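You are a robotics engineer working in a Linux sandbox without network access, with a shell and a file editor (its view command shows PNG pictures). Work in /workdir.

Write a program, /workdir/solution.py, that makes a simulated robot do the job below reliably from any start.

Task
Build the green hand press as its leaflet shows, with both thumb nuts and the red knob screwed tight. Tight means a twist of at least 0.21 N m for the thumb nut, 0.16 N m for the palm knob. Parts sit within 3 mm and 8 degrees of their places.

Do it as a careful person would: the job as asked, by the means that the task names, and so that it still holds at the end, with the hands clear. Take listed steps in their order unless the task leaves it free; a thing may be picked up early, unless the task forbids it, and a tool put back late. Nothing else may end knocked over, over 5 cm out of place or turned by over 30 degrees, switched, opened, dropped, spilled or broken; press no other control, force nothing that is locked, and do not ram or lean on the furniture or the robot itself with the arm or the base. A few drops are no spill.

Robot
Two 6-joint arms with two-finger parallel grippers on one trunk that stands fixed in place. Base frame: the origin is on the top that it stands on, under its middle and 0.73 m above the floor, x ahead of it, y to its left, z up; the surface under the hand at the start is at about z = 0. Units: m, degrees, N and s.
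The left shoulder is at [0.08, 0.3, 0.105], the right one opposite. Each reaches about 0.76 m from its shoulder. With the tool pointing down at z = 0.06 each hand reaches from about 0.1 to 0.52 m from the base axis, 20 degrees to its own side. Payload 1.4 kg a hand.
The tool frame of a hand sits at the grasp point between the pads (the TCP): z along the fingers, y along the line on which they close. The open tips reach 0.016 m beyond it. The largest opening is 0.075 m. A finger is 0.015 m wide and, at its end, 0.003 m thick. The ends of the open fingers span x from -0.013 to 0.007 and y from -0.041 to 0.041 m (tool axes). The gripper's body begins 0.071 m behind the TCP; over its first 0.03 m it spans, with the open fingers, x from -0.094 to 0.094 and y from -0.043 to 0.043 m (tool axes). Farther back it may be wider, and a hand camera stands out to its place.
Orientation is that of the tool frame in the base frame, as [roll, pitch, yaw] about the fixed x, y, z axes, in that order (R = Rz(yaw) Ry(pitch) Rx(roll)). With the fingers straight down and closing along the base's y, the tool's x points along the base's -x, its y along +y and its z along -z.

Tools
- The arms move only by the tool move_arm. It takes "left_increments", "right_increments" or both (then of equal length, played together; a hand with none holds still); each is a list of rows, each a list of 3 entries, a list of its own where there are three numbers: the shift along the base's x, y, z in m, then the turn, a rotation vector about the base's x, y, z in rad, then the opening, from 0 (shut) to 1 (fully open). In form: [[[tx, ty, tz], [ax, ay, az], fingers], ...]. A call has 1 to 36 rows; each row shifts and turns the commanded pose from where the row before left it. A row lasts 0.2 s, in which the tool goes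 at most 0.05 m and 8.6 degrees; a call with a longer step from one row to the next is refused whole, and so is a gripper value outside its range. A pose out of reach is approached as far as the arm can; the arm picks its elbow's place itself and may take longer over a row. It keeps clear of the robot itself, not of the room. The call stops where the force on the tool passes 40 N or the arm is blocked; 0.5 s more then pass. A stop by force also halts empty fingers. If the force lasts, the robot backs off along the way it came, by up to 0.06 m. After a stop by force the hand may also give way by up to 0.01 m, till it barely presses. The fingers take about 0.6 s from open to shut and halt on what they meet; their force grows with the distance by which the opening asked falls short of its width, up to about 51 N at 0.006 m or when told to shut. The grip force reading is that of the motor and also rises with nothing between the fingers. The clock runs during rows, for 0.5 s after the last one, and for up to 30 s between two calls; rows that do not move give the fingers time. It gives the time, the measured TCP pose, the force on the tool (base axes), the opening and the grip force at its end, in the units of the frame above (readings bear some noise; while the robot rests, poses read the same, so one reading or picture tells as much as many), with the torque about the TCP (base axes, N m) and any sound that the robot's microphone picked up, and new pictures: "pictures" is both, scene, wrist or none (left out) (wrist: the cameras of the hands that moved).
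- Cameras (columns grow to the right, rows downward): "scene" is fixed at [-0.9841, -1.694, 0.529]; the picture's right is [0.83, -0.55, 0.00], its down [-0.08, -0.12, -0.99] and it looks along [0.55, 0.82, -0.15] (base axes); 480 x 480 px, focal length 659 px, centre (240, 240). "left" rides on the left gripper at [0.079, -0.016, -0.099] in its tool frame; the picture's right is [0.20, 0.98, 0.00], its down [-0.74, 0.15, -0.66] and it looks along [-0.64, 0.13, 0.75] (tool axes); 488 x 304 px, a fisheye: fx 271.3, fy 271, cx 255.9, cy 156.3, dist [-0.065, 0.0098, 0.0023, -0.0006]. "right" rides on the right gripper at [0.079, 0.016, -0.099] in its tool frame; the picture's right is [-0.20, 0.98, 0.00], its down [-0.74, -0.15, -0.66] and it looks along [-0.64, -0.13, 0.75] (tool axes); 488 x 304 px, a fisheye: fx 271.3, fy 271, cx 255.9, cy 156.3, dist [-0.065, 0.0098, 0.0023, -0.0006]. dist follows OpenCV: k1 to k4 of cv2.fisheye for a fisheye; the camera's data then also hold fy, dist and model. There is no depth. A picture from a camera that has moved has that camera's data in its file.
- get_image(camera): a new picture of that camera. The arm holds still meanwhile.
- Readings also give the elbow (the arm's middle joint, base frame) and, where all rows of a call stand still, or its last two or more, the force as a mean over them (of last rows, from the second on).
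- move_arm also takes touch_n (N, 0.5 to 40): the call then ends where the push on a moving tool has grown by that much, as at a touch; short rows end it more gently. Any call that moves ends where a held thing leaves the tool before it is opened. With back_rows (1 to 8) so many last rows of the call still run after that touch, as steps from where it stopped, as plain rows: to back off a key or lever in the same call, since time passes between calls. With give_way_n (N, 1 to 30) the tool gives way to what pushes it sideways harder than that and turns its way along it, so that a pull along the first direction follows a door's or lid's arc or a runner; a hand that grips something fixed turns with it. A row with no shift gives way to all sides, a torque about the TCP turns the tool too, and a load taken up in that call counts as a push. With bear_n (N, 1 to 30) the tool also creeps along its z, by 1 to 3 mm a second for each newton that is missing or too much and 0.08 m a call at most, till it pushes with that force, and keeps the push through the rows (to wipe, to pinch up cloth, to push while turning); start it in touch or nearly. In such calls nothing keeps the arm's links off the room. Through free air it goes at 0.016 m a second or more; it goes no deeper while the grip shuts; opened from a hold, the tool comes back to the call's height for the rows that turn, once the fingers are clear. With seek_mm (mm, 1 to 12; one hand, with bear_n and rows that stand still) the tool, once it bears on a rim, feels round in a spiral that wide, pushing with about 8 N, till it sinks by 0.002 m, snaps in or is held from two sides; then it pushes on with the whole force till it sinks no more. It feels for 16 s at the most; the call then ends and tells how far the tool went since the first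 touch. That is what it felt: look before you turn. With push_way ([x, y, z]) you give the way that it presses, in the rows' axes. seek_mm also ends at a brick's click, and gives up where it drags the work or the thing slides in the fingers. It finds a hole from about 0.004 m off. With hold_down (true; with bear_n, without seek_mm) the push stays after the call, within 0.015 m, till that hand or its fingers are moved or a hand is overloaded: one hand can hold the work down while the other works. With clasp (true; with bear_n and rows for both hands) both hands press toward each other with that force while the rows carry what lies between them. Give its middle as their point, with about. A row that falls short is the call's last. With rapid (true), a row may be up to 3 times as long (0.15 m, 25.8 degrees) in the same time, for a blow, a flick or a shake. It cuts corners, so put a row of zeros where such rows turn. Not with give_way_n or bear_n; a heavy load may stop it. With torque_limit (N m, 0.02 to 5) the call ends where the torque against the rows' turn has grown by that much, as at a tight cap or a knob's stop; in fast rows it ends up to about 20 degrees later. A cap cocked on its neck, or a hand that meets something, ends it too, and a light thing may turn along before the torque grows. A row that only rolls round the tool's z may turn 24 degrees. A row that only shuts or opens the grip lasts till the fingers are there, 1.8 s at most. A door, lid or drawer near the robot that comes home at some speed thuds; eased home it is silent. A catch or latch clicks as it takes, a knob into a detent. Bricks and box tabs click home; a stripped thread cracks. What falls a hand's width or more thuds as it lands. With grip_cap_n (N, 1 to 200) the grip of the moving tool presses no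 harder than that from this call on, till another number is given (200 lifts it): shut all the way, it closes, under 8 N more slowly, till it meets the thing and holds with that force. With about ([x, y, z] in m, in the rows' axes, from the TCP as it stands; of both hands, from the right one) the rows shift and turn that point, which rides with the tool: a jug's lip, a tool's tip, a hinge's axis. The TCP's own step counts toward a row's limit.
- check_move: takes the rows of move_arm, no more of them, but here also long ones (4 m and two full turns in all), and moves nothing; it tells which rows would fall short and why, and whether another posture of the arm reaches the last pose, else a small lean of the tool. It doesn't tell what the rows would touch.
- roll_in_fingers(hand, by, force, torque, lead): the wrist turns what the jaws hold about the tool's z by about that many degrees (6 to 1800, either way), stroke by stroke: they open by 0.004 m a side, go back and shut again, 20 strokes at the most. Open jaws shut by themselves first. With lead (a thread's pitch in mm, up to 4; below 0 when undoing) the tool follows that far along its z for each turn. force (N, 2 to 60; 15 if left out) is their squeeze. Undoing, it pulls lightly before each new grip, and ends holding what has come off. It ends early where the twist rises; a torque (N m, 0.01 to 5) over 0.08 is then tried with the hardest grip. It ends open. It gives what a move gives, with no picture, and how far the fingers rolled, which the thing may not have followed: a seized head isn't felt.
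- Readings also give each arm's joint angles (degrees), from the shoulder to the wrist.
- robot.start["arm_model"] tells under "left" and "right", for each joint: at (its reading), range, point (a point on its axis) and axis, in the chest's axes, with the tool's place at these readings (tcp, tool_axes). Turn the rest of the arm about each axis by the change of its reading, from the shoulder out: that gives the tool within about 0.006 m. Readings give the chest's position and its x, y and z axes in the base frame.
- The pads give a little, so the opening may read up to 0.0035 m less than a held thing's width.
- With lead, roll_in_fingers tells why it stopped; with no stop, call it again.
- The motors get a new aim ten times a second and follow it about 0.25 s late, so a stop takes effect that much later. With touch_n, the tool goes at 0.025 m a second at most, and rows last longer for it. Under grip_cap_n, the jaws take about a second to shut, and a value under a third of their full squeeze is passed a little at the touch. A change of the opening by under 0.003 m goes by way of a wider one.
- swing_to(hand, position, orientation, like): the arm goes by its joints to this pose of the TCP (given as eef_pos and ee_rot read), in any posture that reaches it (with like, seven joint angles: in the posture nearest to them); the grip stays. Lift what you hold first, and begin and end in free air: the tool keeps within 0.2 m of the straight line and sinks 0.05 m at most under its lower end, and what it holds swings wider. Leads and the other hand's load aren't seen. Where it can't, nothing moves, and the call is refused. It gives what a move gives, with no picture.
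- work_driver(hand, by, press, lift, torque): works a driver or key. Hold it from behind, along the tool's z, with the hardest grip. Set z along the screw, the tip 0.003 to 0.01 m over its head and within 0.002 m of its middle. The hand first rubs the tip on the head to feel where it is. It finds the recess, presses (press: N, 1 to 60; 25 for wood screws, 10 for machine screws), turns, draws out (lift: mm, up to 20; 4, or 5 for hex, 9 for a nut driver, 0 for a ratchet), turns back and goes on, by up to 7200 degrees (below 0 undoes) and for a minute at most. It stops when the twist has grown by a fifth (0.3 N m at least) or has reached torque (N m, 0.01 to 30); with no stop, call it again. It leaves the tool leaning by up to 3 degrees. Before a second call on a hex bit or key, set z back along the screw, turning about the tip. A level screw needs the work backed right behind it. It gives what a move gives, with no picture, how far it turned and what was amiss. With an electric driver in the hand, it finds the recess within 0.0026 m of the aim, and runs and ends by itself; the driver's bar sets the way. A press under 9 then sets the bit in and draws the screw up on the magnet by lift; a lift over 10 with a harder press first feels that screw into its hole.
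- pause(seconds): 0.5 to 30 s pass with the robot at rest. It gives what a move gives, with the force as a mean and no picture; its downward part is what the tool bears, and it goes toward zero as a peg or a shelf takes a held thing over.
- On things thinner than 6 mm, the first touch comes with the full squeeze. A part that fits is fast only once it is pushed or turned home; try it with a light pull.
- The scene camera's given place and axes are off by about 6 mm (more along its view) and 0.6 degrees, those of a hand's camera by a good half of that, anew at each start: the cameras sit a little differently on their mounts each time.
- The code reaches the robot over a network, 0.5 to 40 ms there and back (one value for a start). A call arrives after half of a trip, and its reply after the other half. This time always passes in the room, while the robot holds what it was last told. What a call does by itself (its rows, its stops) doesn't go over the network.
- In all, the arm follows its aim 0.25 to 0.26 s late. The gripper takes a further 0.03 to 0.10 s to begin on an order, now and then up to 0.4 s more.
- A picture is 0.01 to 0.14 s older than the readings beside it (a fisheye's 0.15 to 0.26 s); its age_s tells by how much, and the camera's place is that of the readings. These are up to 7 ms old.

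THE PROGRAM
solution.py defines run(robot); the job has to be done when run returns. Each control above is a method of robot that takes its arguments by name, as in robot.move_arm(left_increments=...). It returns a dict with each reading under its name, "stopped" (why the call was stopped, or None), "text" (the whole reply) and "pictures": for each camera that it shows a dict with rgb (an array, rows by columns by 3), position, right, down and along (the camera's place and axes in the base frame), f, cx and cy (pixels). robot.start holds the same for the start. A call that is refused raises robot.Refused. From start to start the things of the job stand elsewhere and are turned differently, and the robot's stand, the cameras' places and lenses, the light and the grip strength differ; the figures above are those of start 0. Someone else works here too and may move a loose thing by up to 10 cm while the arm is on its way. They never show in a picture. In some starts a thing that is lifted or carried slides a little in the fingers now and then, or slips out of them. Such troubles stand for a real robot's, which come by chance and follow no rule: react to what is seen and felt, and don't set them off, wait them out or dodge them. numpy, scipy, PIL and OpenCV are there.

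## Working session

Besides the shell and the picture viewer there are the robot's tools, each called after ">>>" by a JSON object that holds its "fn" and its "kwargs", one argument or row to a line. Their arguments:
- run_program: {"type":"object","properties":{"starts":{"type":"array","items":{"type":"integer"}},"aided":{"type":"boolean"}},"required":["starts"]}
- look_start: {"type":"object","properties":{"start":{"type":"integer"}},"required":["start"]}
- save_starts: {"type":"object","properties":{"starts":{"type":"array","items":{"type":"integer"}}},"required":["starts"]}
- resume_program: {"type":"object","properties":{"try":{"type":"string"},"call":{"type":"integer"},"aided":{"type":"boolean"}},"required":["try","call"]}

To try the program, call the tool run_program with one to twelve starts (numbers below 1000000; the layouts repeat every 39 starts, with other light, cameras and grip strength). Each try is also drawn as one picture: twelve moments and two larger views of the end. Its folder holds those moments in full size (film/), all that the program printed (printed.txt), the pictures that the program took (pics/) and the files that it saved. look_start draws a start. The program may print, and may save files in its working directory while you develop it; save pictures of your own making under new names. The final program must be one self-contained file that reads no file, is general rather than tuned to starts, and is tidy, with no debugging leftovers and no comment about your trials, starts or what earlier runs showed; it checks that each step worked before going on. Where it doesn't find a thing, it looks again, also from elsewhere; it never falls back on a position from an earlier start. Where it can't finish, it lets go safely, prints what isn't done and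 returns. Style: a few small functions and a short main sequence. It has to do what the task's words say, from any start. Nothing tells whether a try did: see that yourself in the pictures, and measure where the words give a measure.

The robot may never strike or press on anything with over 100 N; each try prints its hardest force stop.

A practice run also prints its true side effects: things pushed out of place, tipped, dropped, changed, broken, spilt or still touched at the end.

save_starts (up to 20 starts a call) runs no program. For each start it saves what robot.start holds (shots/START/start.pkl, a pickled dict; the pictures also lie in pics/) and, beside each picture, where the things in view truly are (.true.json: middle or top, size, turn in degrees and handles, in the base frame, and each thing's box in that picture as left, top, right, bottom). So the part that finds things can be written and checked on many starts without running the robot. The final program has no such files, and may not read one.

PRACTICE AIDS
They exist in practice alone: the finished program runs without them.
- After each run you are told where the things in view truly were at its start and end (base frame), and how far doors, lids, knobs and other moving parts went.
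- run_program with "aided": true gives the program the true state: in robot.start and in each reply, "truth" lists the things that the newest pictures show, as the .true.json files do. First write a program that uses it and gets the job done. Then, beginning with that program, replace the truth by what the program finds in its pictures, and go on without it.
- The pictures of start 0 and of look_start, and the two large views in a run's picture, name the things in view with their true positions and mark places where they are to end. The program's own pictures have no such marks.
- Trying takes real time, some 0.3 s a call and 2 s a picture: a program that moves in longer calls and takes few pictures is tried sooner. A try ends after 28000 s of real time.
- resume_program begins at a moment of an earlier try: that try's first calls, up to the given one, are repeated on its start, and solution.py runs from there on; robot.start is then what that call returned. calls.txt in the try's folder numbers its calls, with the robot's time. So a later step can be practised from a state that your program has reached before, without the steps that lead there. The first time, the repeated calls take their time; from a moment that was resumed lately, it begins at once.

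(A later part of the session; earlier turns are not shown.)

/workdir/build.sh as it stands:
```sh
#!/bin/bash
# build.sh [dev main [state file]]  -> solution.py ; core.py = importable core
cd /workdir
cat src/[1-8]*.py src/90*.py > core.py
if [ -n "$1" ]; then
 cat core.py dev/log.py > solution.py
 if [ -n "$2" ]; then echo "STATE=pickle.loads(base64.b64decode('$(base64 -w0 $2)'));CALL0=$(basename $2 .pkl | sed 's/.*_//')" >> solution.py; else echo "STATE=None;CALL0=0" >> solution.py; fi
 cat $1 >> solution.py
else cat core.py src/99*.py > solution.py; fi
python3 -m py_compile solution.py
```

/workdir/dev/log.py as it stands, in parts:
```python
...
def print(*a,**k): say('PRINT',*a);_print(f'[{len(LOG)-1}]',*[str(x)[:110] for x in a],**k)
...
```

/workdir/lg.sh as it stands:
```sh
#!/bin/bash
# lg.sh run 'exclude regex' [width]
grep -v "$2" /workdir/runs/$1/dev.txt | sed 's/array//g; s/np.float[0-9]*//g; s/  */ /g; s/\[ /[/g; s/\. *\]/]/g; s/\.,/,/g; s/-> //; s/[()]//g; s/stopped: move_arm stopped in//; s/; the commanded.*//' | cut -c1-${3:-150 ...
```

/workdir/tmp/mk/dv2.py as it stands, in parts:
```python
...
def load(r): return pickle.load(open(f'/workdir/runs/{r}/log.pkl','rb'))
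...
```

```bash
cd /workdir; ./lg.sh 041_start148 'fit \|settle\|swivel\|take_hold\|locate' 170 | grep -v 'lower\|sight' | head -50; mkdir -p old/ctx10b; cp src/* old/ctx10b/; ./build.sh; wc solution.py; awk 'length>125{print FNR": "length}' solution.py; grep -n -i 'start\b\|trial\|debug\|open(' solution.py | cut -c1-140
cat > tmp/unused.py <<'EOF'
import ast,collections
t=ast.parse(open('solution.py').read());use=collections.Counter()
for n in ast.walk(t):
    if isinstance(n,ast.Name) and isinstance(n.ctx,ast.Load): use[n.id]+=1
    if isinstance(n,ast.Attribute) and isinstance(n.ctx,ast.Load): use[n.attr]+=1
defs=[]
for n in ast.walk(t):
    if isinstance(n,(ast.FunctionDef,ast.ClassDef)): defs.append(n.name)
    if isinstance(n,(ast.Import,ast.ImportFrom)): defs+=[a.asname or a.name for a in n.names]
    if isinstance(n,ast.Name) and isinstance(n.ctx,ast.Store): defs.append(n.id)
    if isinstance(n,ast.Attribute) and isinstance(n.ctx,ast.Store): defs.append(n.attr)
print('unused',sorted({d for d in defs if not use[d] and not d.startswith('_')}))
for f in ast.walk(t):
    if isinstance(f,ast.FunctionDef):
        u={n.id for n in ast.walk(f) if isinstance(n,ast.Name) and isinstance(n.ctx,ast.Load)}
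        x=[a.arg for a in f.args.args if a.arg not in u and a.arg!='self']+[n.id for n in ast.walk(f) if isinstance(n,ast.Name) and isinstance(n.ctx,ast.Store) and n.id not in u and n.id!='_']
        if x: print(f.name,x)
EOF
python3 tmp/unused.py
```

```text
[2] take_stock thumb nut 982.7
[2] retire 982.7
[7] on_press thumb nut False true [348, 133, 114], -40.0, 0 t990.9
[10] on_press thumb nut False true [348, 133, 114], -40.0, 0 t999.1
[34] find_parts wall 497.5 knob[285. 277.5] thumb nut[135. 292.5]
[35] choose_grip thumb nut [135. 292.5] merit -0.3 pitch -30 at [4.13 -1.71 19.71] q [2.3 5.72 133.34 76.33 0.93 18.75] direct False
[35] inspect thumb nut thumb nut 1059.5
[44] identify thumb nut [132.77 293.98 0.23 0.01 -0.01 0] true [133, 289, 7], 114.0, 180
[44] choose_grip thumb nut [132.73 294] merit -0.5 pitch -35 at [4.92 -1.65 19.36] q [4.07 10.39 132. 77.79 0.25 17.21] direct False
[50] pick thumb nut 1096.5
[57] put_down 1109.4
[63]  row 7 left hand: the force on the tool changed by as much as was asked
[63] let_go 1120.6
[65] choose_grip thumb nut [175. -5] merit 6.7 pitch 0 at [-1. 0. 18.5] q [-68.18 24.72 89.33 68.67 1.47 -3.32] direct True
[65] inspect thumb nut thumb nut 1123.5
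[75] identify thumb nut~7 [178.69 -3.78 1.14 0.01 -0.02 -0] true None
[75] choose_grip thumb nut~7 [178.73 -3.74] merit 8.9 pitch 45 at [7.78 -0. 18.28] q [-66.23 -13.82 139.61 11.65 -1.18 -4.19] direct True
[75] inspect thumb nut 1140.0
[84] pick thumb nut 1165.3
[91] put_down 1178.6
[95]  row 4 left hand: the held thing left the tool
[96] PRINT the thumb nut slipped out of the fingers
[96] take_stock thumb nut 1188.1
[96] retire 1188.1
[119] find_parts wall 502.5 knob[285. 277.5] thumb nut[200. 10]
[120] choose_grip thumb nut [200. 10] merit 6.7 pitch 0 at [-1. 0. 18.5] q [-62.62 24.01 90.36 68.35 1.46 1.12] direct True
[120] inspect thumb nut thumb nut 1233.8
[129] identify thumb nut [200.71 12.09 0.01 -0. -0. -0] true [204, 11, 7], 57.0, 0
[129] choose_grip thumb nut [200.68 12.12] merit 6.7 pitch 0 at [-1. 0. 18.5] q [-62.38 23.67 90.89 68.16 1.46 0.88] direct True
[136] pick thumb nut 1264.7
[149] next_aside 0 [0. 0. 0]
[159] next_aside 1 [0. 0. 0]
[166] pass_gate thumb nut 121
[166] let_go 1312.5
[168] longest_stroke pitch 0 [-3.49 6.38 96.64 79.86 1.34 91.05] 210
[172] on_press thumb nut [347.75 242.57 109.45] true [348, 243, 122], 107.0, 0 t1324.0
[222]  row 12 left hand: the torque grew by the amount asked
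[241] let_go 1454.7
[245] on_press thumb nut [346.49 242.98 109.66] true [348, 243, 114], 83.0, 0 t1458.4
[245] retire 1458.4
[248] PRINT built 9 cpu 69.990135752
 1617 10348 79668 solution.py
156:    def __init__(self, start, side):
157:        model = start['arm_model'][side]
159:        chest = frame(np.transpose(start['chest axes']), np.multiply(start['chest position'], 1000))
742:        self.chain = self.as_read = Chain(robot.start, side)
745:        self.aim = self.note(robot.start)      # where the tool, as read, would rest if nothing held it back
746:        self.mount = self.given_mount = inv(self.aim) @ camera_pose(robot.start['pictures'][side])
748:        self.view = View(self, robot.start['pictures'][side])
1412:    """Slides the held part down to its home, or stands it on the start of its thread."""
1446:    """The grip in which the hand can turn the part farthest, the posture to start from, and that angle in degrees."""
unused ['run']
```

>>> {"fn": "run_program", "kwargs": {
  "starts": [195,198,201,204,207,210,213,216,222,228,230,233]
}}

```text
start 195: the program ran to its end; ended at 1334 s after 776 calls; force stops 0; side effects: none; picture: runs/042_start195/film.png
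truly, at the start (base frame, m): brass die middle [0.153, 0.435, 0.008], turned 164.0 degrees; press ram middle [0.458, 0.271, 0.045], turned -135.0 degrees; press bridge middle [0.276, 0.117, 0.006], turned 113.0 degrees; return spring middle [0.346, 0.337, 0.025], turned -163.0 degrees; stop collar middle [0.358, 0.431, 0.006], turned -30.0 degrees; return spring middle [0.234, 0.295, 0.025], turned -34.0 degrees; stop collar middle [0.169, 0.057, 0.006], turned -99.0 degrees; thumb nut middle [0.4, -0.001, 0.007], turned 97.0 degrees; thumb nut middle [0.182, 0.202, 0.007], turned 47.0 degrees; palm knob middle [0.334, -0.071, 0.015], turned 162.0 degrees; separator drum middle [0.455, -0.254, 0.031], turned -86.0 degrees; orange rotor middle [0.273, -0.262, 0.013], turned -70.0 degrees; rotor nut middle [0.243, -0.357, 0.007], turned 90.0 degrees; catch cup middle [0.468, -0.482, 0.028], turned 90.0 degrees; hand press leaflet middle [0.632, 0.188, 0.133], turned -90.0 degrees; gate rest middle [0.238, -0.452, 0.007], turned 0.0 degrees
truly, at the end (base frame, m): brass die middle [0.348, 0.188, 0.026], turned 90.0 degrees; press ram middle [0.348, 0.188, 0.103], turned -90.0 degrees; press bridge middle [0.348, 0.188, 0.102], turned 89.0 degrees; stop collar middle [0.347, 0.133, 0.088], turned -42.0 degrees; return spring middle [0.348, 0.133, 0.043], turned -168.0 degrees; thumb nut middle [0.348, 0.133, 0.114], turned 81.0 degrees; thumb nut middle [0.348, 0.243, 0.114], turned -8.0 degrees; palm knob middle [0.348, 0.188, 0.15], turned -168.0 degrees; orange rotor middle [0.273, -0.262, 0.013], turned -70.0 degrees; rotor nut middle [0.243, -0.357, 0.007], turned 90.0 degrees; gate rest middle [0.238, -0.452, 0.007], turned 0.0 degrees; separator drum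 middle [0.455, -0.254, 0.031], turned -86.0 degrees; catch cup middle [0.468, -0.482, 0.028], turned 90.0 degrees; feed hopper middle [0.398, -0.587, 0.023], turned 90.0 degrees; spring separator leaflet middle [0.632, -0.422, 0.133], turned -90.0 degrees; hand press leaflet middle [0.632, 0.188, 0.133], turned -90.0 degrees

start 198: the program ran to its end; ended at 2828 s after 1445 calls; force stops 3, the hardest at 43 N; side effects: none; picture: runs/042_start198/film.png
truly, at the start (base frame, m): brass die middle [0.411, 0.416, 0.008], turned -171.0 degrees; press ram middle [0.455, 0.293, 0.045], turned -108.0 degrees; press bridge middle [0.467, 0.009, 0.006], turned 69.0 degrees; return spring middle [0.258, 0.424, 0.025], turned -34.0 degrees; stop collar middle [0.277, 0.167, 0.006], turned 154.0 degrees; return spring middle [0.247, 0.296, 0.025], turned 141.0 degrees; stop collar middle [0.157, 0.193, 0.006], turned -45.0 degrees; thumb nut middle [0.426, 0.164, 0.007], turned 12.0 degrees; thumb nut middle [0.294, 0.028, 0.007], turned -142.0 degrees; palm knob middle [0.293, -0.115, 0.015], turned 149.0 degrees; separator drum middle [0.455, -0.254, 0.031], turned -86.0 degrees; orange rotor middle [0.273, -0.262, 0.013], turned -70.0 degrees; rotor nut middle [0.243, -0.357, 0.007], turned 90.0 degrees; catch cup middle [0.468, -0.482, 0.028], turned 90.0 degrees; gate rest middle [0.238, -0.452, 0.007], turned 0.0 degrees; hand press leaflet middle [0.626, 0.162, 0.133], turned -93.0 degrees
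truly, at the end (base frame, m): brass die middle [0.348, 0.188, 0.026], turned 90.0 degrees; press ram middle [0.348, 0.188, 0.103], turned 90.0 degrees; press bridge middle [0.348, 0.187, 0.102], turned 90.0 degrees; return spring middle [0.348, 0.132, 0.043], turned -169.0 degrees; thumb nut middle [0.348, 0.243, 0.114], turned 36.0 degrees; thumb nut middle [0.348, 0.133, 0.114], turned -163.0 degrees; palm knob middle [0.348, 0.188, 0.15], turned 61.0 degrees; orange rotor middle [0.273, -0.262, 0.013], turned -70.0 degrees; rotor nut middle [0.243, -0.357, 0.007], turned 90.0 degrees; gate rest middle [0.238, -0.452, 0.007], turned 0.0 degrees; separator drum middle [0.455, -0.254, 0.031], turned -86.0 degrees; catch cup middle [0.468, -0.482, 0.028], turned 90.0 degrees; feed hopper middle [0.398, -0.587, 0.023], turned 90.0 degrees; spring separator leaflet middle [0.632, -0.422, 0.133], turned -90.0 degrees; hand press leaflet middle [0.626, 0.162, 0.133], turned -93.0 degrees
the ram slipped out of the fingers
the ram is not where it was seen
the ram is not where it was seen
the fingers did not close on the ram
the hand did not get down to the ram
the hand did not get down to the ram
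the fingers did not close on the ram
the ram is not where it was seen
no collar was found
no collar was found

start 201: the program ran to its end; ended at 1362 s after 767 calls; force stops 0; side effects: none; picture: runs/042_start201/film.png
truly, at the start (base frame, m): brass die middle [0.102, 0.586, 0.008], turned 26.0 degrees; press ram middle [0.408, 0.417, 0.045], turned -87.0 degrees; press bridge middle [0.233, 0.201, 0.006], turned 155.0 degrees; return spring middle [0.473, 0.761, 0.025], turned -144.0 degrees; stop collar middle [0.237, 0.592, 0.006], turned 136.0 degrees; return spring middle [0.34, 0.592, 0.025], turned 26.0 degrees; stop collar middle [0.284, 0.549, 0.006], turned -172.0 degrees; thumb nut middle [0.346, 0.312, 0.007], turned 145.0 degrees; thumb nut middle [0.262, 0.387, 0.007], turned 138.0 degrees; palm knob middle [0.283, 0.317, 0.015], turned -138.0 degrees; feed hopper middle [0.398, -0.287, 0.023], turned 90.0 degrees; catch cup middle [0.468, -0.182, 0.028], turned 90.0 degrees; hand press leaflet middle [0.586, 0.398, 0.133], turned -97.0 degrees; gate rest middle [0.238, -0.152, 0.007], turned 0.0 degrees; separator drum middle [0.455, 0.046, 0.031], turned -86.0 degrees; spring separator leaflet middle [0.632, -0.122, 0.133], turned -90.0 degrees
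truly, at the end (base frame, m): brass die middle [0.348, 0.488, 0.026], turned 90.0 degrees; press ram middle [0.348, 0.488, 0.103], turned -90.0 degrees; press bridge middle [0.347, 0.488, 0.102], turned -90.0 degrees; return spring middle [0.347, 0.432, 0.043], turned -43.0 degrees; thumb nut middle [0.348, 0.433, 0.114], turned 112.0 degrees; thumb nut middle [0.348, 0.543, 0.114], turned -177.0 degrees; palm knob middle [0.348, 0.488, 0.15], turned -87.0 degrees; feed hopper middle [0.398, -0.287, 0.023], turned 90.0 degrees; gate rest middle [0.238, -0.152, 0.007], turned 0.0 degrees; catch cup middle [0.468, -0.182, 0.028], turned 90.0 degrees; rotor nut middle [0.243, -0.057, 0.007], turned 90.0 degrees; orange rotor middle [0.273, 0.038, 0.013], turned -70.0 degrees; hand press leaflet middle [0.586, 0.398, 0.133], turned -97.0 degrees; separator drum middle [0.455, 0.046, 0.031], turned -86.0 degrees; spring separator leaflet middle [0.632, -0.122, 0.133], turned -90.0 degrees

start 204: the program ran to its end; ended at 1282 s after 754 calls; force stops 0; side effects: none; picture: runs/042_start204/film.png
truly, at the start (base frame, m): brass die middle [0.116, 0.122, 0.008], turned -142.0 degrees; press ram middle [0.417, 0.22, 0.045], turned 63.0 degrees; press bridge middle [0.373, -0.02, 0.006], turned -101.0 degrees; return spring middle [0.392, 0.365, 0.025], turned 146.0 degrees; stop collar middle [0.192, 0.13, 0.006], turned 6.0 degrees; return spring middle [0.239, 0.106, 0.025], turned 109.0 degrees; stop collar middle [0.132, 0.211, 0.006], turned 45.0 degrees; thumb nut middle [0.265, 0.26, 0.007], turned 116.0 degrees; thumb nut middle [0.437, 0.049, 0.007], turned 88.0 degrees; palm knob middle [0.127, 0.031, 0.015], turned 14.0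 degrees; separator drum middle [0.405, -0.304, 0.031], turned -86.0 degrees; orange rotor middle [0.223, -0.312, 0.013], turned -70.0 degrees; hand press leaflet middle [0.582, 0.138, 0.133], turned -90.0 degrees; spring separator leaflet middle [0.582, -0.472, 0.133], turned -90.0 degrees; catch cup middle [0.418, -0.532, 0.028], turned 90.0 degrees; rotor nut middle [0.193, -0.407, 0.007], turned 90.0 degrees
truly, at the end (base frame, m): brass die middle [0.298, 0.138, 0.026], turned -90.0 degrees; press ram middle [0.298, 0.138, 0.103], turned 90.0 degrees; press bridge middle [0.298, 0.139, 0.102], turned -90.0 degrees; return spring middle [0.298, 0.084, 0.043], turned -132.0 degrees; thumb nut middle [0.298, 0.083, 0.114], turned 22.0 degrees; thumb nut middle [0.298, 0.193, 0.114], turned 134.0 degrees; palm knob middle [0.298, 0.138, 0.15], turned 54.0 degrees; orange rotor middle [0.223, -0.312, 0.013], turned -70.0 degrees; separator drum middle [0.405, -0.304, 0.031], turned -86.0 degrees; rotor nut middle [0.193, -0.407, 0.007], turned 90.0 degrees; gate rest middle [0.188, -0.502, 0.007], turned 0.0 degrees; catch cup middle [0.418, -0.532, 0.028], turned 90.0 degrees; hand press leaflet middle [0.582, 0.138, 0.133], turned -90.0 degrees; spring separator leaflet middle [0.582, -0.472, 0.133], turned -90.0 degrees; feed hopper middle [0.348, -0.637, 0.023], turned 90.0 degrees

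start 207: the program ran to its end; ended at 1301 s after 748 calls; force stops 0; side effects: none; picture: runs/042_start207/film.png
truly, at the start (base frame, m): brass die middle [0.146, -0.033, 0.008], turned 99.0 degrees; press ram middle [0.373, 0.314, 0.045], turned -14.0 degrees; press bridge middle [0.342, -0.11, 0.006], turned -173.0 degrees; return spring middle [0.408, -0.017, 0.025], turned 28.0 degrees; stop collar middle [0.301, -0.03, 0.006], turned 71.0 degrees; return spring middle [0.123, 0.052, 0.025], turned -149.0 degrees; stop collar middle [0.227, 0.22, 0.006], turned -146.0 degrees; thumb nut middle [0.226, 0.023, 0.007], turned 43.0 degrees; thumb nut middle [0.344, 0.023, 0.007], turned 2.0 degrees; separator drum middle [0.405, -0.304, 0.031], turned -86.0 degrees; orange rotor middle [0.223, -0.312, 0.013], turned -70.0 degrees; hand press leaflet middle [0.565, 0.134, 0.133], turned -90.0 degrees; spring separator leaflet middle [0.582, -0.472, 0.133], turned -90.0 degrees; catch cup middle [0.418, -0.532, 0.028], turned 90.0 degrees; rotor nut middle [0.193, -0.407, 0.007], turned 90.0 degrees; gate rest middle [0.188, -0.502, 0.007], turned 0.0 degrees
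truly, at the end (base frame, m): brass die middle [0.298, 0.138, 0.026], turned 90.0 degrees; press ram middle [0.298, 0.138, 0.103], turned -90.0 degrees; press bridge middle [0.298, 0.138, 0.102], turned 90.0 degrees; return spring middle [0.298, 0.194, 0.043], turned 38.0 degrees; stop collar middle [0.298, 0.193, 0.088], turned 111.0 degrees; return spring middle [0.298, 0.083, 0.043], turned -150.0 degrees; stop collar middle [0.298, 0.083, 0.088], turned -56.0 degrees; thumb nut middle [0.298, 0.193, 0.114], turned 50.0 degrees; thumb nut middle [0.298, 0.083, 0.114], turned 26.0 degrees; palm knob middle [0.298, 0.138, 0.15], turned 35.0 degrees; orange rotor middle [0.223, -0.312, 0.013], turned -70.0 degrees; separator drum middle [0.405, -0.304, 0.031], turned -86.0 degrees; rotor nut middle [0.193, -0.407, 0.007], turned 90.0 degrees; gate rest middle [0.188, -0.502, 0.007], turned 0.0 degrees; catch cup middle [0.418, -0.532, 0.028], turned 90.0 degrees; hand press leaflet middle [0.565, 0.134, 0.133], turned -90.0 degrees

start 210: the program ran to its end; ended at 1357 s after 773 calls; force stops 0; side effects: none; picture: runs/042_start210/film.png
truly, at the start (base frame, m): brass die middle [0.203, -0.088, 0.008], turned -19.0 degrees; press ram middle [0.458, 0.353, 0.045], turned 103.0 degrees; press bridge middle [0.438, 0.023, 0.006], turned 27.0 degrees; return spring middle [0.273, 0.102, 0.025], turned -40.0 degrees; stop collar middle [0.155, 0.232, 0.006], turned -77.0 degrees; return spring middle [0.342, 0.059, 0.025], turned -180.0 degrees; stop collar middle [0.307, 0.447, 0.006], turned -160.0 degrees; thumb nut middle [0.26, 0.007, 0.007], turned -78.0 degrees; thumb nut middle [0.47, 0.205, 0.007], turned 64.0 degrees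; palm knob middle [0.25, 0.227, 0.015], turned 53.0 degrees; separator drum middle [0.455, -0.254, 0.031], turned -86.0 degrees; orange rotor middle [0.273, -0.262, 0.013], turned -70.0 degrees; rotor nut middle [0.243, -0.357, 0.007], turned 90.0 degrees; catch cup middle [0.468, -0.482, 0.028], turned 90.0 degrees; hand press leaflet middle [0.627, 0.222, 0.133], turned -92.0 degrees; gate rest middle [0.238, -0.452, 0.007], turned 0.0 degrees
truly, at the end (base frame, m): brass die middle [0.348, 0.188, 0.026], turned -90.0 degrees; press ram middle [0.348, 0.188, 0.103], turned 90.0 degrees; press bridge middle [0.348, 0.188, 0.102], turned -90.0 degrees; return spring middle [0.347, 0.133, 0.043], turned 62.0 degrees; stop collar middle [0.348, 0.133, 0.088], turned -122.0 degrees; thumb nut middle [0.348, 0.243, 0.114], turned -62.0 degrees; thumb nut middle [0.348, 0.133, 0.114], turned 78.0 degrees; palm knob middle [0.348, 0.188, 0.15], turned 123.0 degrees; orange rotor middle [0.273, -0.262, 0.013], turned -70.0 degrees; rotor nut middle [0.243, -0.357, 0.007], turned 90.0 degrees; gate rest middle [0.238, -0.452, 0.007], turned 0.0 degrees; separator drum middle [0.455, -0.254, 0.031], turned -86.0 degrees; catch cup middle [0.468, -0.482, 0.028], turned 90.0 degrees; feed hopper middle [0.398, -0.587, 0.023], turned 90.0 degrees; hand press leaflet middle [0.627, 0.222, 0.133], turned -92.0 degrees; spring separator leaflet middle [0.632, -0.422, 0.133], turned -90.0 degrees

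start 213: the program ran to its end; ended at 1876 s after 987 calls; force stops 4, the hardest at 40 N; side effects: none; picture: runs/042_start213/film.png
truly, at the start (base frame, m): brass die middle [0.254, 0.162, 0.008], turned 124.0 degrees; press ram middle [0.435, 0.324, 0.045], turned 162.0 degrees; press bridge middle [0.422, 0.161, 0.006], turned -101.0 degrees; return spring middle [0.348, 0.487, 0.025], turned 133.0 degrees; stop collar middle [0.483, 0.211, 0.006], turned -28.0 degrees; return spring middle [0.167, 0.261, 0.025], turned -52.0 degrees; stop collar middle [0.33, 0.364, 0.006], turned 45.0 degrees; thumb nut middle [0.164, -0.027, 0.007], turned -117.0 degrees; thumb nut middle [0.244, 0.284, 0.007], turned 153.0 degrees; palm knob middle [0.262, 0.376, 0.015], turned 55.0 degrees; separator drum middle [0.455, -0.254, 0.031], turned -86.0 degrees; orange rotor middle [0.273, -0.262, 0.013], turned -70.0 degrees; rotor nut middle [0.243, -0.357, 0.007], turned 90.0 degrees; catch cup middle [0.468, -0.482, 0.028], turned 90.0 degrees; hand press leaflet middle [0.63, 0.19, 0.133], turned -91.0 degrees; gate rest middle [0.238, -0.452, 0.007], turned 0.0 degrees
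truly, at the end (base frame, m): brass die middle [0.348, 0.188, 0.026], turned 90.0 degrees; press ram middle [0.348, 0.188, 0.103], turned 90.0 degrees; press bridge middle [0.348, 0.187, 0.102], turned 91.0 degrees; return spring middle [0.348, 0.132, 0.043], turned -23.0 degrees; stop collar middle [0.347, 0.133, 0.088], turned -3.0 degrees; thumb nut middle [0.348, 0.243, 0.114], turned -81.0 degrees; thumb nut middle [0.348, 0.133, 0.114], turned 70.0 degrees; palm knob middle [0.348, 0.188, 0.15], turned 15.0 degrees; orange rotor middle [0.273, -0.262, 0.013], turned -70.0 degrees; rotor nut middle [0.243, -0.357, 0.007], turned 90.0 degrees; gate rest middle [0.238, -0.452, 0.007], turned 0.0 degrees; separator drum middle [0.455, -0.254, 0.031], turned -86.0 degrees; catch cup middle [0.468, -0.482, 0.028], turned 90.0 degrees; feed hopper middle [0.398, -0.587, 0.023], turned 90.0 degrees; hand press leaflet middle [0.63, 0.19, 0.133], turned -91.0 degrees; spring separator leaflet middle [0.632, -0.422, 0.133], turned -90.0 degrees
the arm was stopped on its way: stopped in row 3 (left hand): the force on the tool passed its limit at 40 N (the readings are from after the stop); the commanded pose is now the measured one
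the arm was stopped on its way: stopped in row 2 (left hand): the force on the tool passed its limit at 40 N (the readings are from after the stop); the commanded pose is now the measured one
the fingers did not close on the spring
the hand did not get down to the spring

start 216: the program ran to its end; ended at 1348 s after 772 calls; force stops 0; side effects: none; picture: runs/042_start216/film.png
truly, at the start (base frame, m): brass die middle [0.231, 0.241, 0.008], turned -130.0 degrees; press ram middle [0.369, 0.397, 0.045], turned 164.0 degrees; press bridge middle [0.246, -0.064, 0.006], turned -168.0 degrees; return spring middle [0.161, 0.212, 0.025], turned -120.0 degrees; stop collar middle [0.131, 0.043, 0.006], turned 139.0 degrees; return spring middle [0.252, 0.412, 0.025], turned 4.0 degrees; stop collar middle [0.59, 0.395, 0.006], turned -180.0 degrees; thumb nut middle [0.242, 0.161, 0.007], turned -105.0 degrees; thumb nut middle [0.355, 0.318, 0.007], turned 36.0 degrees; palm knob middle [0.284, 0.034, 0.015], turned 172.0 degrees; separator drum middle [0.455, -0.254, 0.031], turned -86.0 degrees; orange rotor middle [0.273, -0.262, 0.013], turned -70.0 degrees; rotor nut middle [0.243, -0.357, 0.007], turned 90.0 degrees; catch cup middle [0.468, -0.482, 0.028], turned 90.0 degrees; gate rest middle [0.238, -0.452, 0.007], turned 0.0 degrees; hand press leaflet middle [0.61, 0.14, 0.133], turned -91.0 degrees
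truly, at the end (base frame, m): brass die middle [0.348, 0.188, 0.026], turned 90.0 degrees; press ram middle [0.348, 0.188, 0.103], turned 90.0 degrees; press bridge middle [0.348, 0.188, 0.102], turned 90.0 degrees; stop collar middle [0.348, 0.133, 0.088], turned -180.0 degrees; return spring middle [0.349, 0.133, 0.043], turned 74.0 degrees; thumb nut middle [0.348, 0.133, 0.114], turned -92.0 degrees; thumb nut middle [0.348, 0.243, 0.114], turned 3.0 degrees; palm knob middle [0.348, 0.188, 0.15], turned -154.0 degrees; orange rotor middle [0.273, -0.262, 0.013], turned -70.0 degrees; rotor nut middle [0.243, -0.357, 0.007], turned 90.0 degrees; gate rest middle [0.238, -0.452, 0.007], turned 0.0 degrees; separator drum middle [0.455, -0.254, 0.031], turned -86.0 degrees; catch cup middle [0.468, -0.482, 0.028], turned 90.0 degrees; feed hopper middle [0.398, -0.587, 0.023], turned 90.0 degrees; hand press leaflet middle [0.61, 0.139, 0.133], turned -91.0 degrees; spring separator leaflet middle [0.632, -0.422, 0.133], turned -90.0 degrees
the collar is not where it was seen
the collar is not where it was seen

start 222: the program ran to its end; ended at 1282 s after 742 calls; force stops 0; side effects: none; picture: runs/042_start222/film.png
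truly, at the start (base frame, m): brass die middle [0.179, 0.431, 0.008], turned 106.0 degrees; press ram middle [0.212, 0.298, 0.045], turned -5.0 degrees; press bridge middle [0.406, 0.088, 0.006], turned 11.0 degrees; return spring middle [0.467, 0.47, 0.025], turned -5.0 degrees; stop collar middle [0.4, 0.296, 0.006], turned -20.0 degrees; return spring middle [0.241, 0.379, 0.025], turned 28.0 degrees; stop collar middle [0.306, 0.474, 0.006], turned -82.0 degrees; thumb nut middle [0.366, -0.055, 0.007], turned 60.0 degrees; thumb nut middle [0.134, 0.098, 0.007], turned -105.0 degrees; palm knob middle [0.237, 0.189, 0.015], turned 102.0 degrees; catch cup middle [0.468, -0.382, 0.028], turned 90.0 degrees; separator drum middle [0.455, -0.154, 0.031], turned -86.0 degrees; rotor nut middle [0.243, -0.257, 0.007], turned 90.0 degrees; gate rest middle [0.238, -0.352, 0.007], turned 0.0 degrees; hand press leaflet middle [0.612, 0.237, 0.133], turned -96.0 degrees; feed hopper middle [0.398, -0.487, 0.023], turned 90.0 degrees
truly, at the end (base frame, m): brass die middle [0.348, 0.288, 0.026], turned 90.0 degrees; press ram middle [0.348, 0.288, 0.103], turned -90.0 degrees; press bridge middle [0.347, 0.288, 0.102], turned 90.0 degrees; return spring middle [0.347, 0.343, 0.043], turned -26.0 degrees; return spring middle [0.347, 0.233, 0.043], turned 48.0 degrees; thumb nut middle [0.348, 0.233, 0.114], turned -5.0 degrees; thumb nut middle [0.348, 0.343, 0.114], turned -49.0 degrees; palm knob middle [0.348, 0.288, 0.15], turned 131.0 degrees; rotor nut middle [0.243, -0.257, 0.007], turned 90.0 degrees; gate rest middle [0.238, -0.352, 0.007], turned 0.0 degrees; orange rotor middle [0.273, -0.162, 0.013], turned -70.0 degrees; catch cup middle [0.468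, -0.382, 0.028], turned 90.0 degrees; feed hopper middle [0.398, -0.487, 0.023], turned 90.0 degrees; separator drum middle [0.455, -0.154, 0.031], turned -86.0 degrees; hand press leaflet middle [0.612, 0.237, 0.133], turned -96.0 degrees; spring separator leaflet middle [0.632, -0.322, 0.133], turned -90.0 degrees

start 228: the program ran to its end; ended at 2248 s after 1181 calls; force stops 0; side effects: none; picture: runs/042_start228/film.png
truly, at the start (base frame, m): brass die middle [0.268, 0.296, 0.008], turned 179.0 degrees; press ram middle [0.385, 0.282, 0.045], turned -93.0 degrees; press bridge middle [0.413, -0.078, 0.006], turned -116.0 degrees; return spring middle [0.197, 0.128, 0.025], turned 67.0 degrees; stop collar middle [0.223, 0.003, 0.006], turned 62.0 degrees; return spring middle [0.345, 0.433, 0.025], turned 50.0 degrees; stop collar middle [0.436, 0.221, 0.006], turned -60.0 degrees; thumb nut middle [0.267, -0.055, 0.007], turned 170.0 degrees; thumb nut middle [0.375, 0.159, 0.007], turned 155.0 degrees; palm knob middle [0.135, 0.026, 0.015], turned 4.0 degrees; separator drum middle [0.405, -0.304, 0.031], turned -86.0 degrees; orange rotor middle [0.223, -0.312, 0.013], turned -70.0 degrees; hand press leaflet middle [0.582, 0.138, 0.133], turned -90.0 degrees; spring separator leaflet middle [0.582, -0.472, 0.133], turned -90.0 degrees; catch cup middle [0.418, -0.532, 0.028], turned 90.0 degrees; rotor nut middle [0.193, -0.407, 0.007], turned 90.0 degrees
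truly, at the end (base frame, m): brass die middle [0.298, 0.138, 0.026], turned 90.0 degrees; press ram middle [0.298, 0.137, 0.103], turned -90.0 degrees; press bridge middle [0.298, 0.138, 0.102], turned -90.0 degrees; return spring middle [0.298, 0.083, 0.043], turned 167.0 degrees; stop collar middle [0.298, 0.193, 0.088], turned 91.0 degrees; return spring middle [0.297, 0.194, 0.043], turned -80.0 degrees; stop collar middle [0.298, 0.083, 0.088], turned -25.0 degrees; thumb nut middle [0.298, 0.083, 0.114], turned 156.0 degrees; thumb nut middle [0.375, 0.159, 0.007], turned 155.0 degrees; palm knob middle [0.135, 0.026, 0.015], turned 4.0 degrees; orange rotor middle [0.223, -0.312, 0.013], turned -70.0 degrees; separator drum middle [0.405, -0.304, 0.031], turned -86.0 degrees; rotor nut middle [0.193, -0.407, 0.007], turned 90.0 degrees; gate rest middle [0.188, -0.502, 0.007], turned 0.0 degrees; catch cup middle [0.418, -0.532, 0.028], turned 90.0 degrees; hand press leaflet middle [0.582, 0.138, 0.133], turned -90.0 degrees
the bridge did not go on
the bridge slipped out of the fingers
the thumb nut is not where it was seen
the thumb nut is not where it was seen
the thumb nut is not where it was seen
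the thumb nut is not where it was seen
the thumb nut is not where it was seen
the thumb nut is not where it was seen
the thumb nut is not where it was seen
the thumb nut is not where it was seen
the thumb nut is not where it was seen
the thumb nut is not where it was seen
the thumb nut could not be fitted; not done: thumb nut, knob

start 230: the program ran to its end; ended at 1990 s after 1108 calls; force stops 0; side effects: none; picture: runs/042_start230/film.png
truly, at the start (base frame, m): brass die middle [0.273, 0.228, 0.008], turned 63.0 degrees; press ram middle [0.213, 0.402, 0.045], turned 48.0 degrees; press bridge middle [0.431, 0.02, 0.006], turned -52.0 degrees; return spring middle [0.31, 0.452, 0.025], turned -1.0 degrees; stop collar middle [0.438, 0.206, 0.006], turned -4.0 degrees; return spring middle [0.475, 0.286, 0.025], turned -130.0 degrees; stop collar middle [0.471, 0.376, 0.006], turned -109.0 degrees; thumb nut middle [0.143, 0.112, 0.007], turned 54.0 degrees; thumb nut middle [0.418, 0.161, 0.007], turned 107.0 degrees; palm knob middle [0.278, 0.073, 0.015], turned 75.0 degrees; separator drum middle [0.455, -0.254, 0.031], turned -86.0 degrees; orange rotor middle [0.273, -0.262, 0.013], turned -70.0 degrees; rotor nut middle [0.243, -0.357, 0.007], turned 90.0 degrees; catch cup middle [0.468, -0.482, 0.028], turned 90.0 degrees; gate rest middle [0.238, -0.452, 0.007], turned 0.0 degrees; hand press leaflet middle [0.632, 0.177, 0.133], turned -90.0 degrees
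truly, at the end (base frame, m): brass die middle [0.349, 0.188, 0.026], turned -90.0 degrees; press ram middle [0.348, 0.188, 0.103], turned -90.0 degrees; press bridge middle [0.347, 0.189, 0.102], turned -90.0 degrees; return spring middle [0.347, 0.243, 0.043], turned 79.0 degrees; stop collar middle [0.347, 0.133, 0.088], turned -75.0 degrees; return spring middle [0.348, 0.133, 0.043], turned -163.0 degrees; thumb nut middle [0.348, 0.243, 0.114], turned -5.0 degrees; thumb nut middle [0.348, 0.133, 0.114], turned 13.0 degrees; palm knob middle [0.348, 0.188, 0.15], turned 103.0 degrees; orange rotor middle [0.273, -0.262, 0.013], turned -70.0 degrees; rotor nut middle [0.243, -0.357, 0.007], turned 90.0 degrees; gate rest middle [0.238, -0.452, 0.007], turned 0.0 degrees; separator drum middle [0.455, -0.254, 0.031], turned -86.0 degrees; catch cup middle [0.468, -0.482, 0.028], turned 90.0 degrees; feed hopper middle [0.398, -0.587, 0.023], turned 90.0 degrees; hand press leaflet middle [0.632, 0.177, 0.133], turned -90.0 degrees
the die slipped out of the fingers
the die slipped out of the fingers
the ram slipped out of the fingers
the thumb nut slipped out of the fingers

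start 233: the program ran to its end; ended at 1302 s after 759 calls; force stops 0; side effects: none; picture: runs/042_start233/film.png
truly, at the start (base frame, m): brass die middle [0.435, 0.036, 0.008], turned 168.0 degrees; press ram middle [0.421, 0.349, 0.045], turned -28.0 degrees; press bridge middle [0.295, -0.165, 0.006], turned -101.0 degrees; return spring middle [0.435, -0.068, 0.025], turned 39.0 degrees; stop collar middle [0.281, 0.129, 0.006], turned -164.0 degrees; return spring middle [0.205, 0.172, 0.025], turned -139.0 degrees; stop collar middle [0.499, 0.206, 0.006], turned -69.0 degrees; thumb nut middle [0.34, 0.031, 0.007], turned -117.0 degrees; thumb nut middle [0.453, 0.122, 0.007], turned -159.0 degrees; palm knob middle [0.277, 0.221, 0.015], turned 114.0 degrees; separator drum middle [0.455, -0.304, 0.031], turned -86.0 degrees; orange rotor middle [0.273, -0.312, 0.013], turned -70.0 degrees; rotor nut middle [0.243, -0.407, 0.007], turned 90.0 degrees; catch cup middle [0.468, -0.532, 0.028], turned 90.0 degrees; hand press leaflet middle [0.632, 0.138, 0.133], turned -90.0 degrees; spring separator leaflet middle [0.632, -0.472, 0.133], turned -90.0 degrees
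truly, at the end (base frame, m): brass die middle [0.348, 0.138, 0.026], turned 90.0 degrees; press ram middle [0.348, 0.138, 0.103], turned -91.0 degrees; press bridge middle [0.348, 0.138, 0.102], turned -90.0 degrees; return spring middle [0.348, 0.193, 0.043], turned 32.0 degrees; return spring middle [0.348, 0.082, 0.043], turned -40.0 degrees; stop collar middle [0.348, 0.083, 0.088], turned -10.0 degrees; thumb nut middle [0.348, 0.193, 0.114], turned -90.0 degrees; thumb nut middle [0.348, 0.083, 0.114], turned -154.0 degrees; palm knob middle [0.348, 0.138, 0.15], turned 103.0 degrees; orange rotor middle [0.273, -0.312, 0.013], turned -70.0 degrees; rotor nut middle [0.243, -0.407, 0.007], turned 90.0 degrees; separator drum middle [0.455, -0.304, 0.031], turned -86.0 degrees; gate rest middle [0.238, -0.502, 0.007], turned 0.0 degrees; catch cup middle [0.468, -0.532, 0.028], turned 90.0 degrees; feed hopper middle [0.398, -0.637, 0.023], turned 90.0 degrees; hand press leaflet middle [0.632, 0.138, 0.133], turned -90.0 degrees
```

```bash
cd /workdir; mkdir -p old/final042; cp src/* solution.py old/final042/; ls runs/042_start228 runs/042_start228/film; ls runs/042_start228/pics | grep png | tail -150 | tr '\n' ' ' | sed 's/_left.png//g'; cat mont.py; tail -5 runs/042_start228/calls.txt
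```

```text
runs/042_start228:
calls.txt
film
film.png
pics
printed.txt
solution.py

runs/042_start228/film:
00_0s.png
01_60s.png
02_119s.png
03_224s.png
04_347s.png
05_532s.png
06_774s.png
07_957s.png
08_1178s.png
09_1540s.png
10_1903s.png
11_2248s.png
166 170 198 202 217 221 225 229 234 239 243 247 260 264 267 271 277 281 286 292 296 310 314 318 326 330 335 341 345 357 363 367 371 375 380 386 391 404 408 414 418 422 425 429 432 436 439 445 448 455 461 468 471 475 481 485 489 495 498 502 505 512 515 522 528 535 538 545 548 555 558 564 567 571 574 579 586 592 595 602 605 609 613 617 620 633 637 641 645 648 652 656 659 662 666 680 686 689 693 697 702 709 712 716 719 724 727 731 735 742 745 752 756 759 763 767 772 777 781 794 798 801 805 809 813 819 903 910 915 918 921 926 930 935 939 944 950 957 962 965 968 971 974 977 980 983 987 991 994 998 import sys,cv2,numpy as np
def mont(files,out,cols,scale=1.0,labels=None):
    ims=[cv2.imread(f) if isinstance(f,str) else f for f in files]
    ims=[cv2.resize(i,None,fx=scale,fy=scale,interpolation=cv2.INTER_CUBIC if scale>1 else cv2.INTER_AREA) for i in ims]
    h=max(i.shape[0] for i in ims); w=max(i.shape[1] for i in ims)
    rows=(len(ims)+cols-1)//cols
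    M=np.zeros((rows*h,cols*w,3),np.uint8)
    for k,i in enumerate(ims):
        M[k//cols*h:k//cols*h+i.shape[0],k%cols*w:k%cols*w+i.shape[1]]=i
        l=labels[k] if labels else (files[k][-28:] if isinstance(files[k],str) else str(k))
        cv2.putText(M,l,(k%cols*w+3,k//cols*h+14),0,0.45,(0,255,255),1)
    cv2.imwrite(out,M)
if __name__=='__main__':
    mont(sys.argv[4:],sys.argv[1],int(sys.argv[2]),float(sys.argv[3]))
1177 2240.4 s move_arm
1178 2241.4 s pause
1179 2241.5 s get_image
1180 2245.2 s move_arm
1181 2248.4 s move_arm
```

View /workdir/runs/042_start198/film.png

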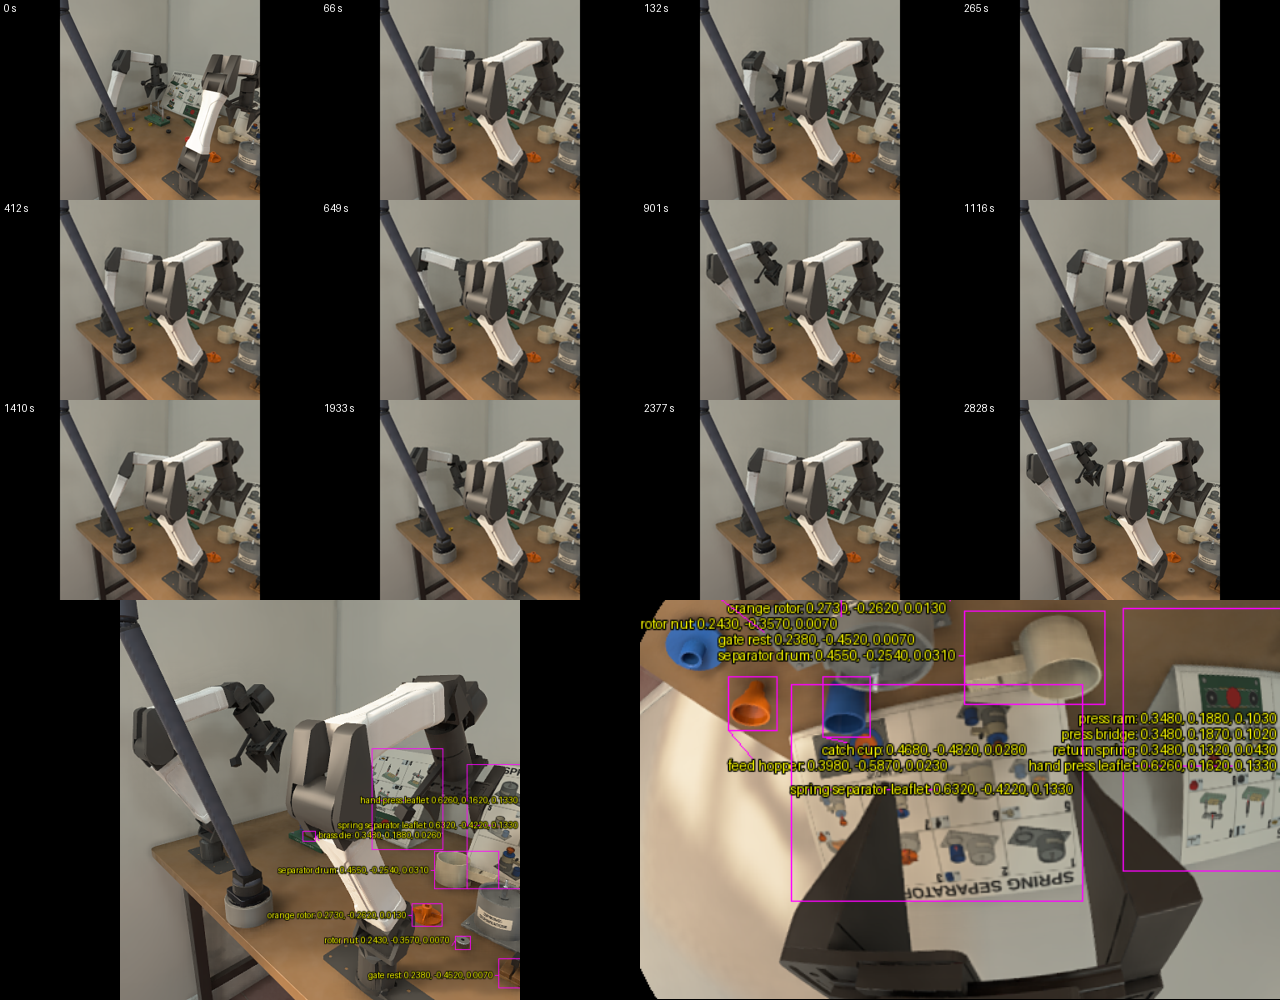

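```bash
cd /workdir; export OMP_NUM_THREADS=1; P=runs/042_start228/pics; python3 mont.py tmp/a.png 4 0.85 $(for n in 903 910 915 918 921 926 930 935 939 944 950 957; do echo $P/${n}_left.png; done); cat $P/903_left.json | head -c 600; cat > tmp/where.py <<'EOF'
import json,sys,glob,numpy as np
for f in sorted(glob.glob(f'runs/{sys.argv[1]}/pics/*_left.json'),key=lambda f:int(f.split('/')[-1].split('_')[0])):
    n=int(f.split('/')[-1].split('_')[0])
    if int(sys.argv[2])<=n<=int(sys.argv[3]):
        j=json.load(open(f));print(n,np.round(np.array(j['position'])*1000).astype(int),np.round(j['along'],2),end=' | ')
EOF
echo; python3 tmp/where.py 042_start228 890 1000
```

```text
{"position": [0.2205, 0.0509, 0.2663], "right": [-0.4522, 0.8919, -0.0066], "down": [0.6791, 0.349, 0.6457], "along": [0.5783, 0.2875, -0.7635], "f": 271.3, "cx": 255.9, "cy": 156.3, "fy": 271.0, "dist": [-0.065, 0.0098, 0.0023, -0.0006], "model": "fisheye", "age_s": 0.186}
903 [220  51 266] [ 0.58  0.29 -0.76] | 910 [350 231 210] [ 0.24 -0.61 -0.75] | 915 [408 -50 328] [-0.07  0.03 -1.  ] | 918 [304 143 305] [-0.05  0.38 -0.92] | 921 [204 320 281] [ 0.46 -0.13 -0.88] | 926 [323 121 309] [ 0.44 -0.24 -0.87] | 930 [348  80 210] [ 0.19  0.61 -0.76] | 935 [262  76 321] [ 0.29  0.07 -0.95] | 939 [451 387 292] [ 0.3  -0.28 -0.91] | 944 [ 55 -97 273] [ 0.56  0.15 -0.81] | 950 [394 184 314] [ 0.19 -0.39 -0.9 ] | 957 [391  74 210] [-0.14  0.64 -0.75] | 962 [343  70 346] [-0.03 -0.13 -0.99] | 965 [152 -78 308] [ 0.5  -0.23 -0.84] | 968 [492 237 361] [ 0.05  0.62 -0.78] | 971 [204 117 320] [ 0.26  0.23 -0.94] | 974 [454 387 301] [ 0.7  -0.07 -0.71] | 977 [349  -5 330] [ 0.16  0.03 -0.99] | 980 [145 170 225] [ 0.78 -0.44 -0.45] | 983 [ 209 -105  228] [ 0.68  0.65 -0.34] | 987 [382  69 318] [ 0.23  0.21 -0.95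] | 991 [447 243 271] [ 0.11 -0.83 -0.55] | 994 [296 343 238] [ 0.78 -0.44 -0.46] | 998 [250  54 275] [ 0.9   0.08 -0.42] | 
```

View /workdir/tmp/a.png

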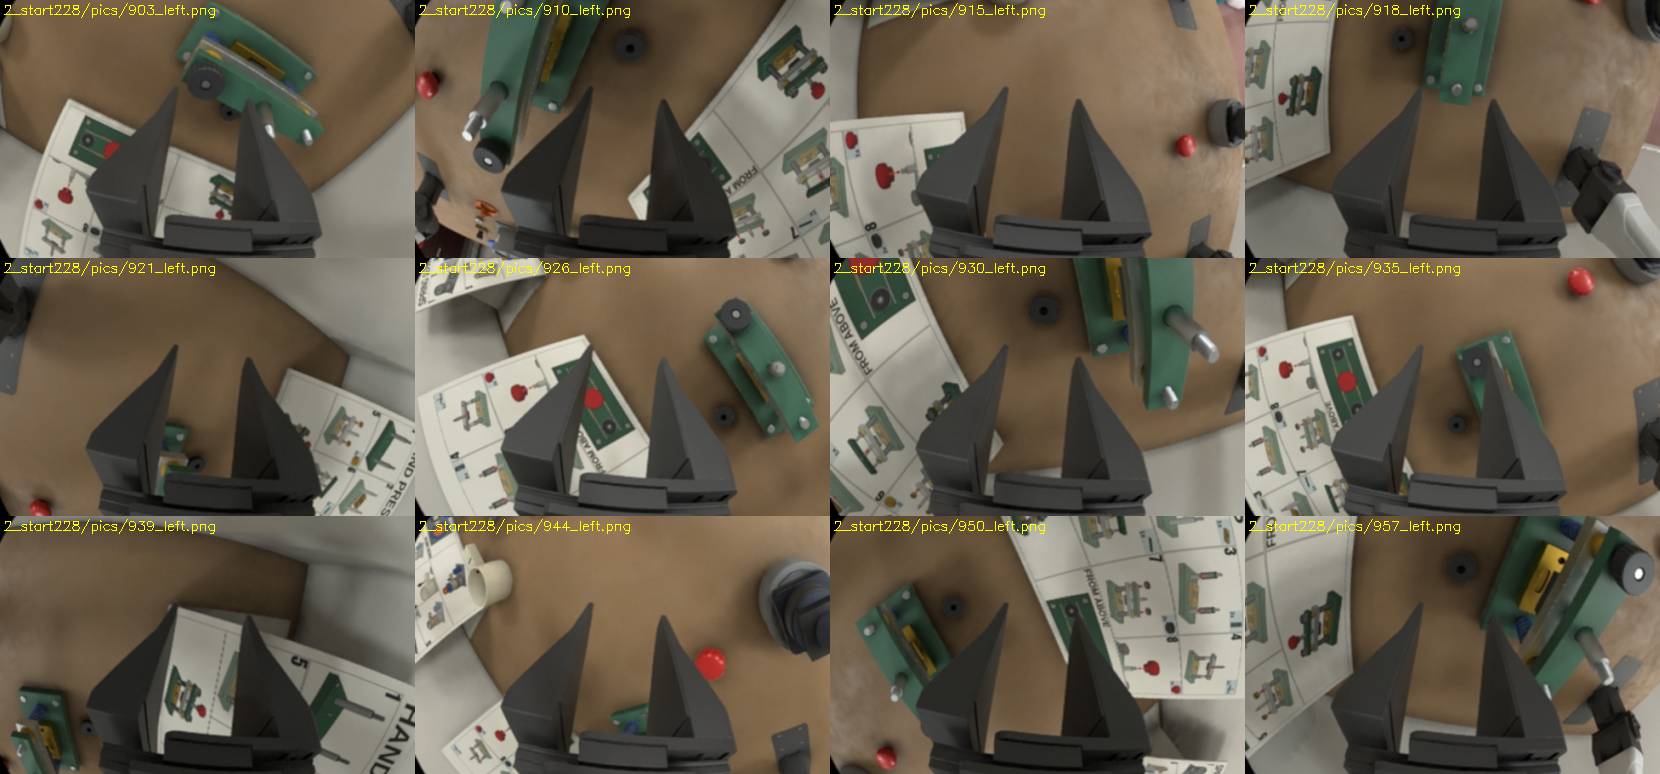

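>>> {"fn": "save_starts", "kwargs": {
  "starts": [228,198,213]
}}

```text
shots/228: start.pkl, pics/000_scene.true.json, pics/000_right.true.json, pics/000_left.true.json
shots/198: start.pkl, pics/000_scene.true.json, pics/000_right.true.json, pics/000_left.true.json
shots/213: start.pkl, pics/000_scene.true.json, pics/000_right.true.json, pics/000_left.true.json
```

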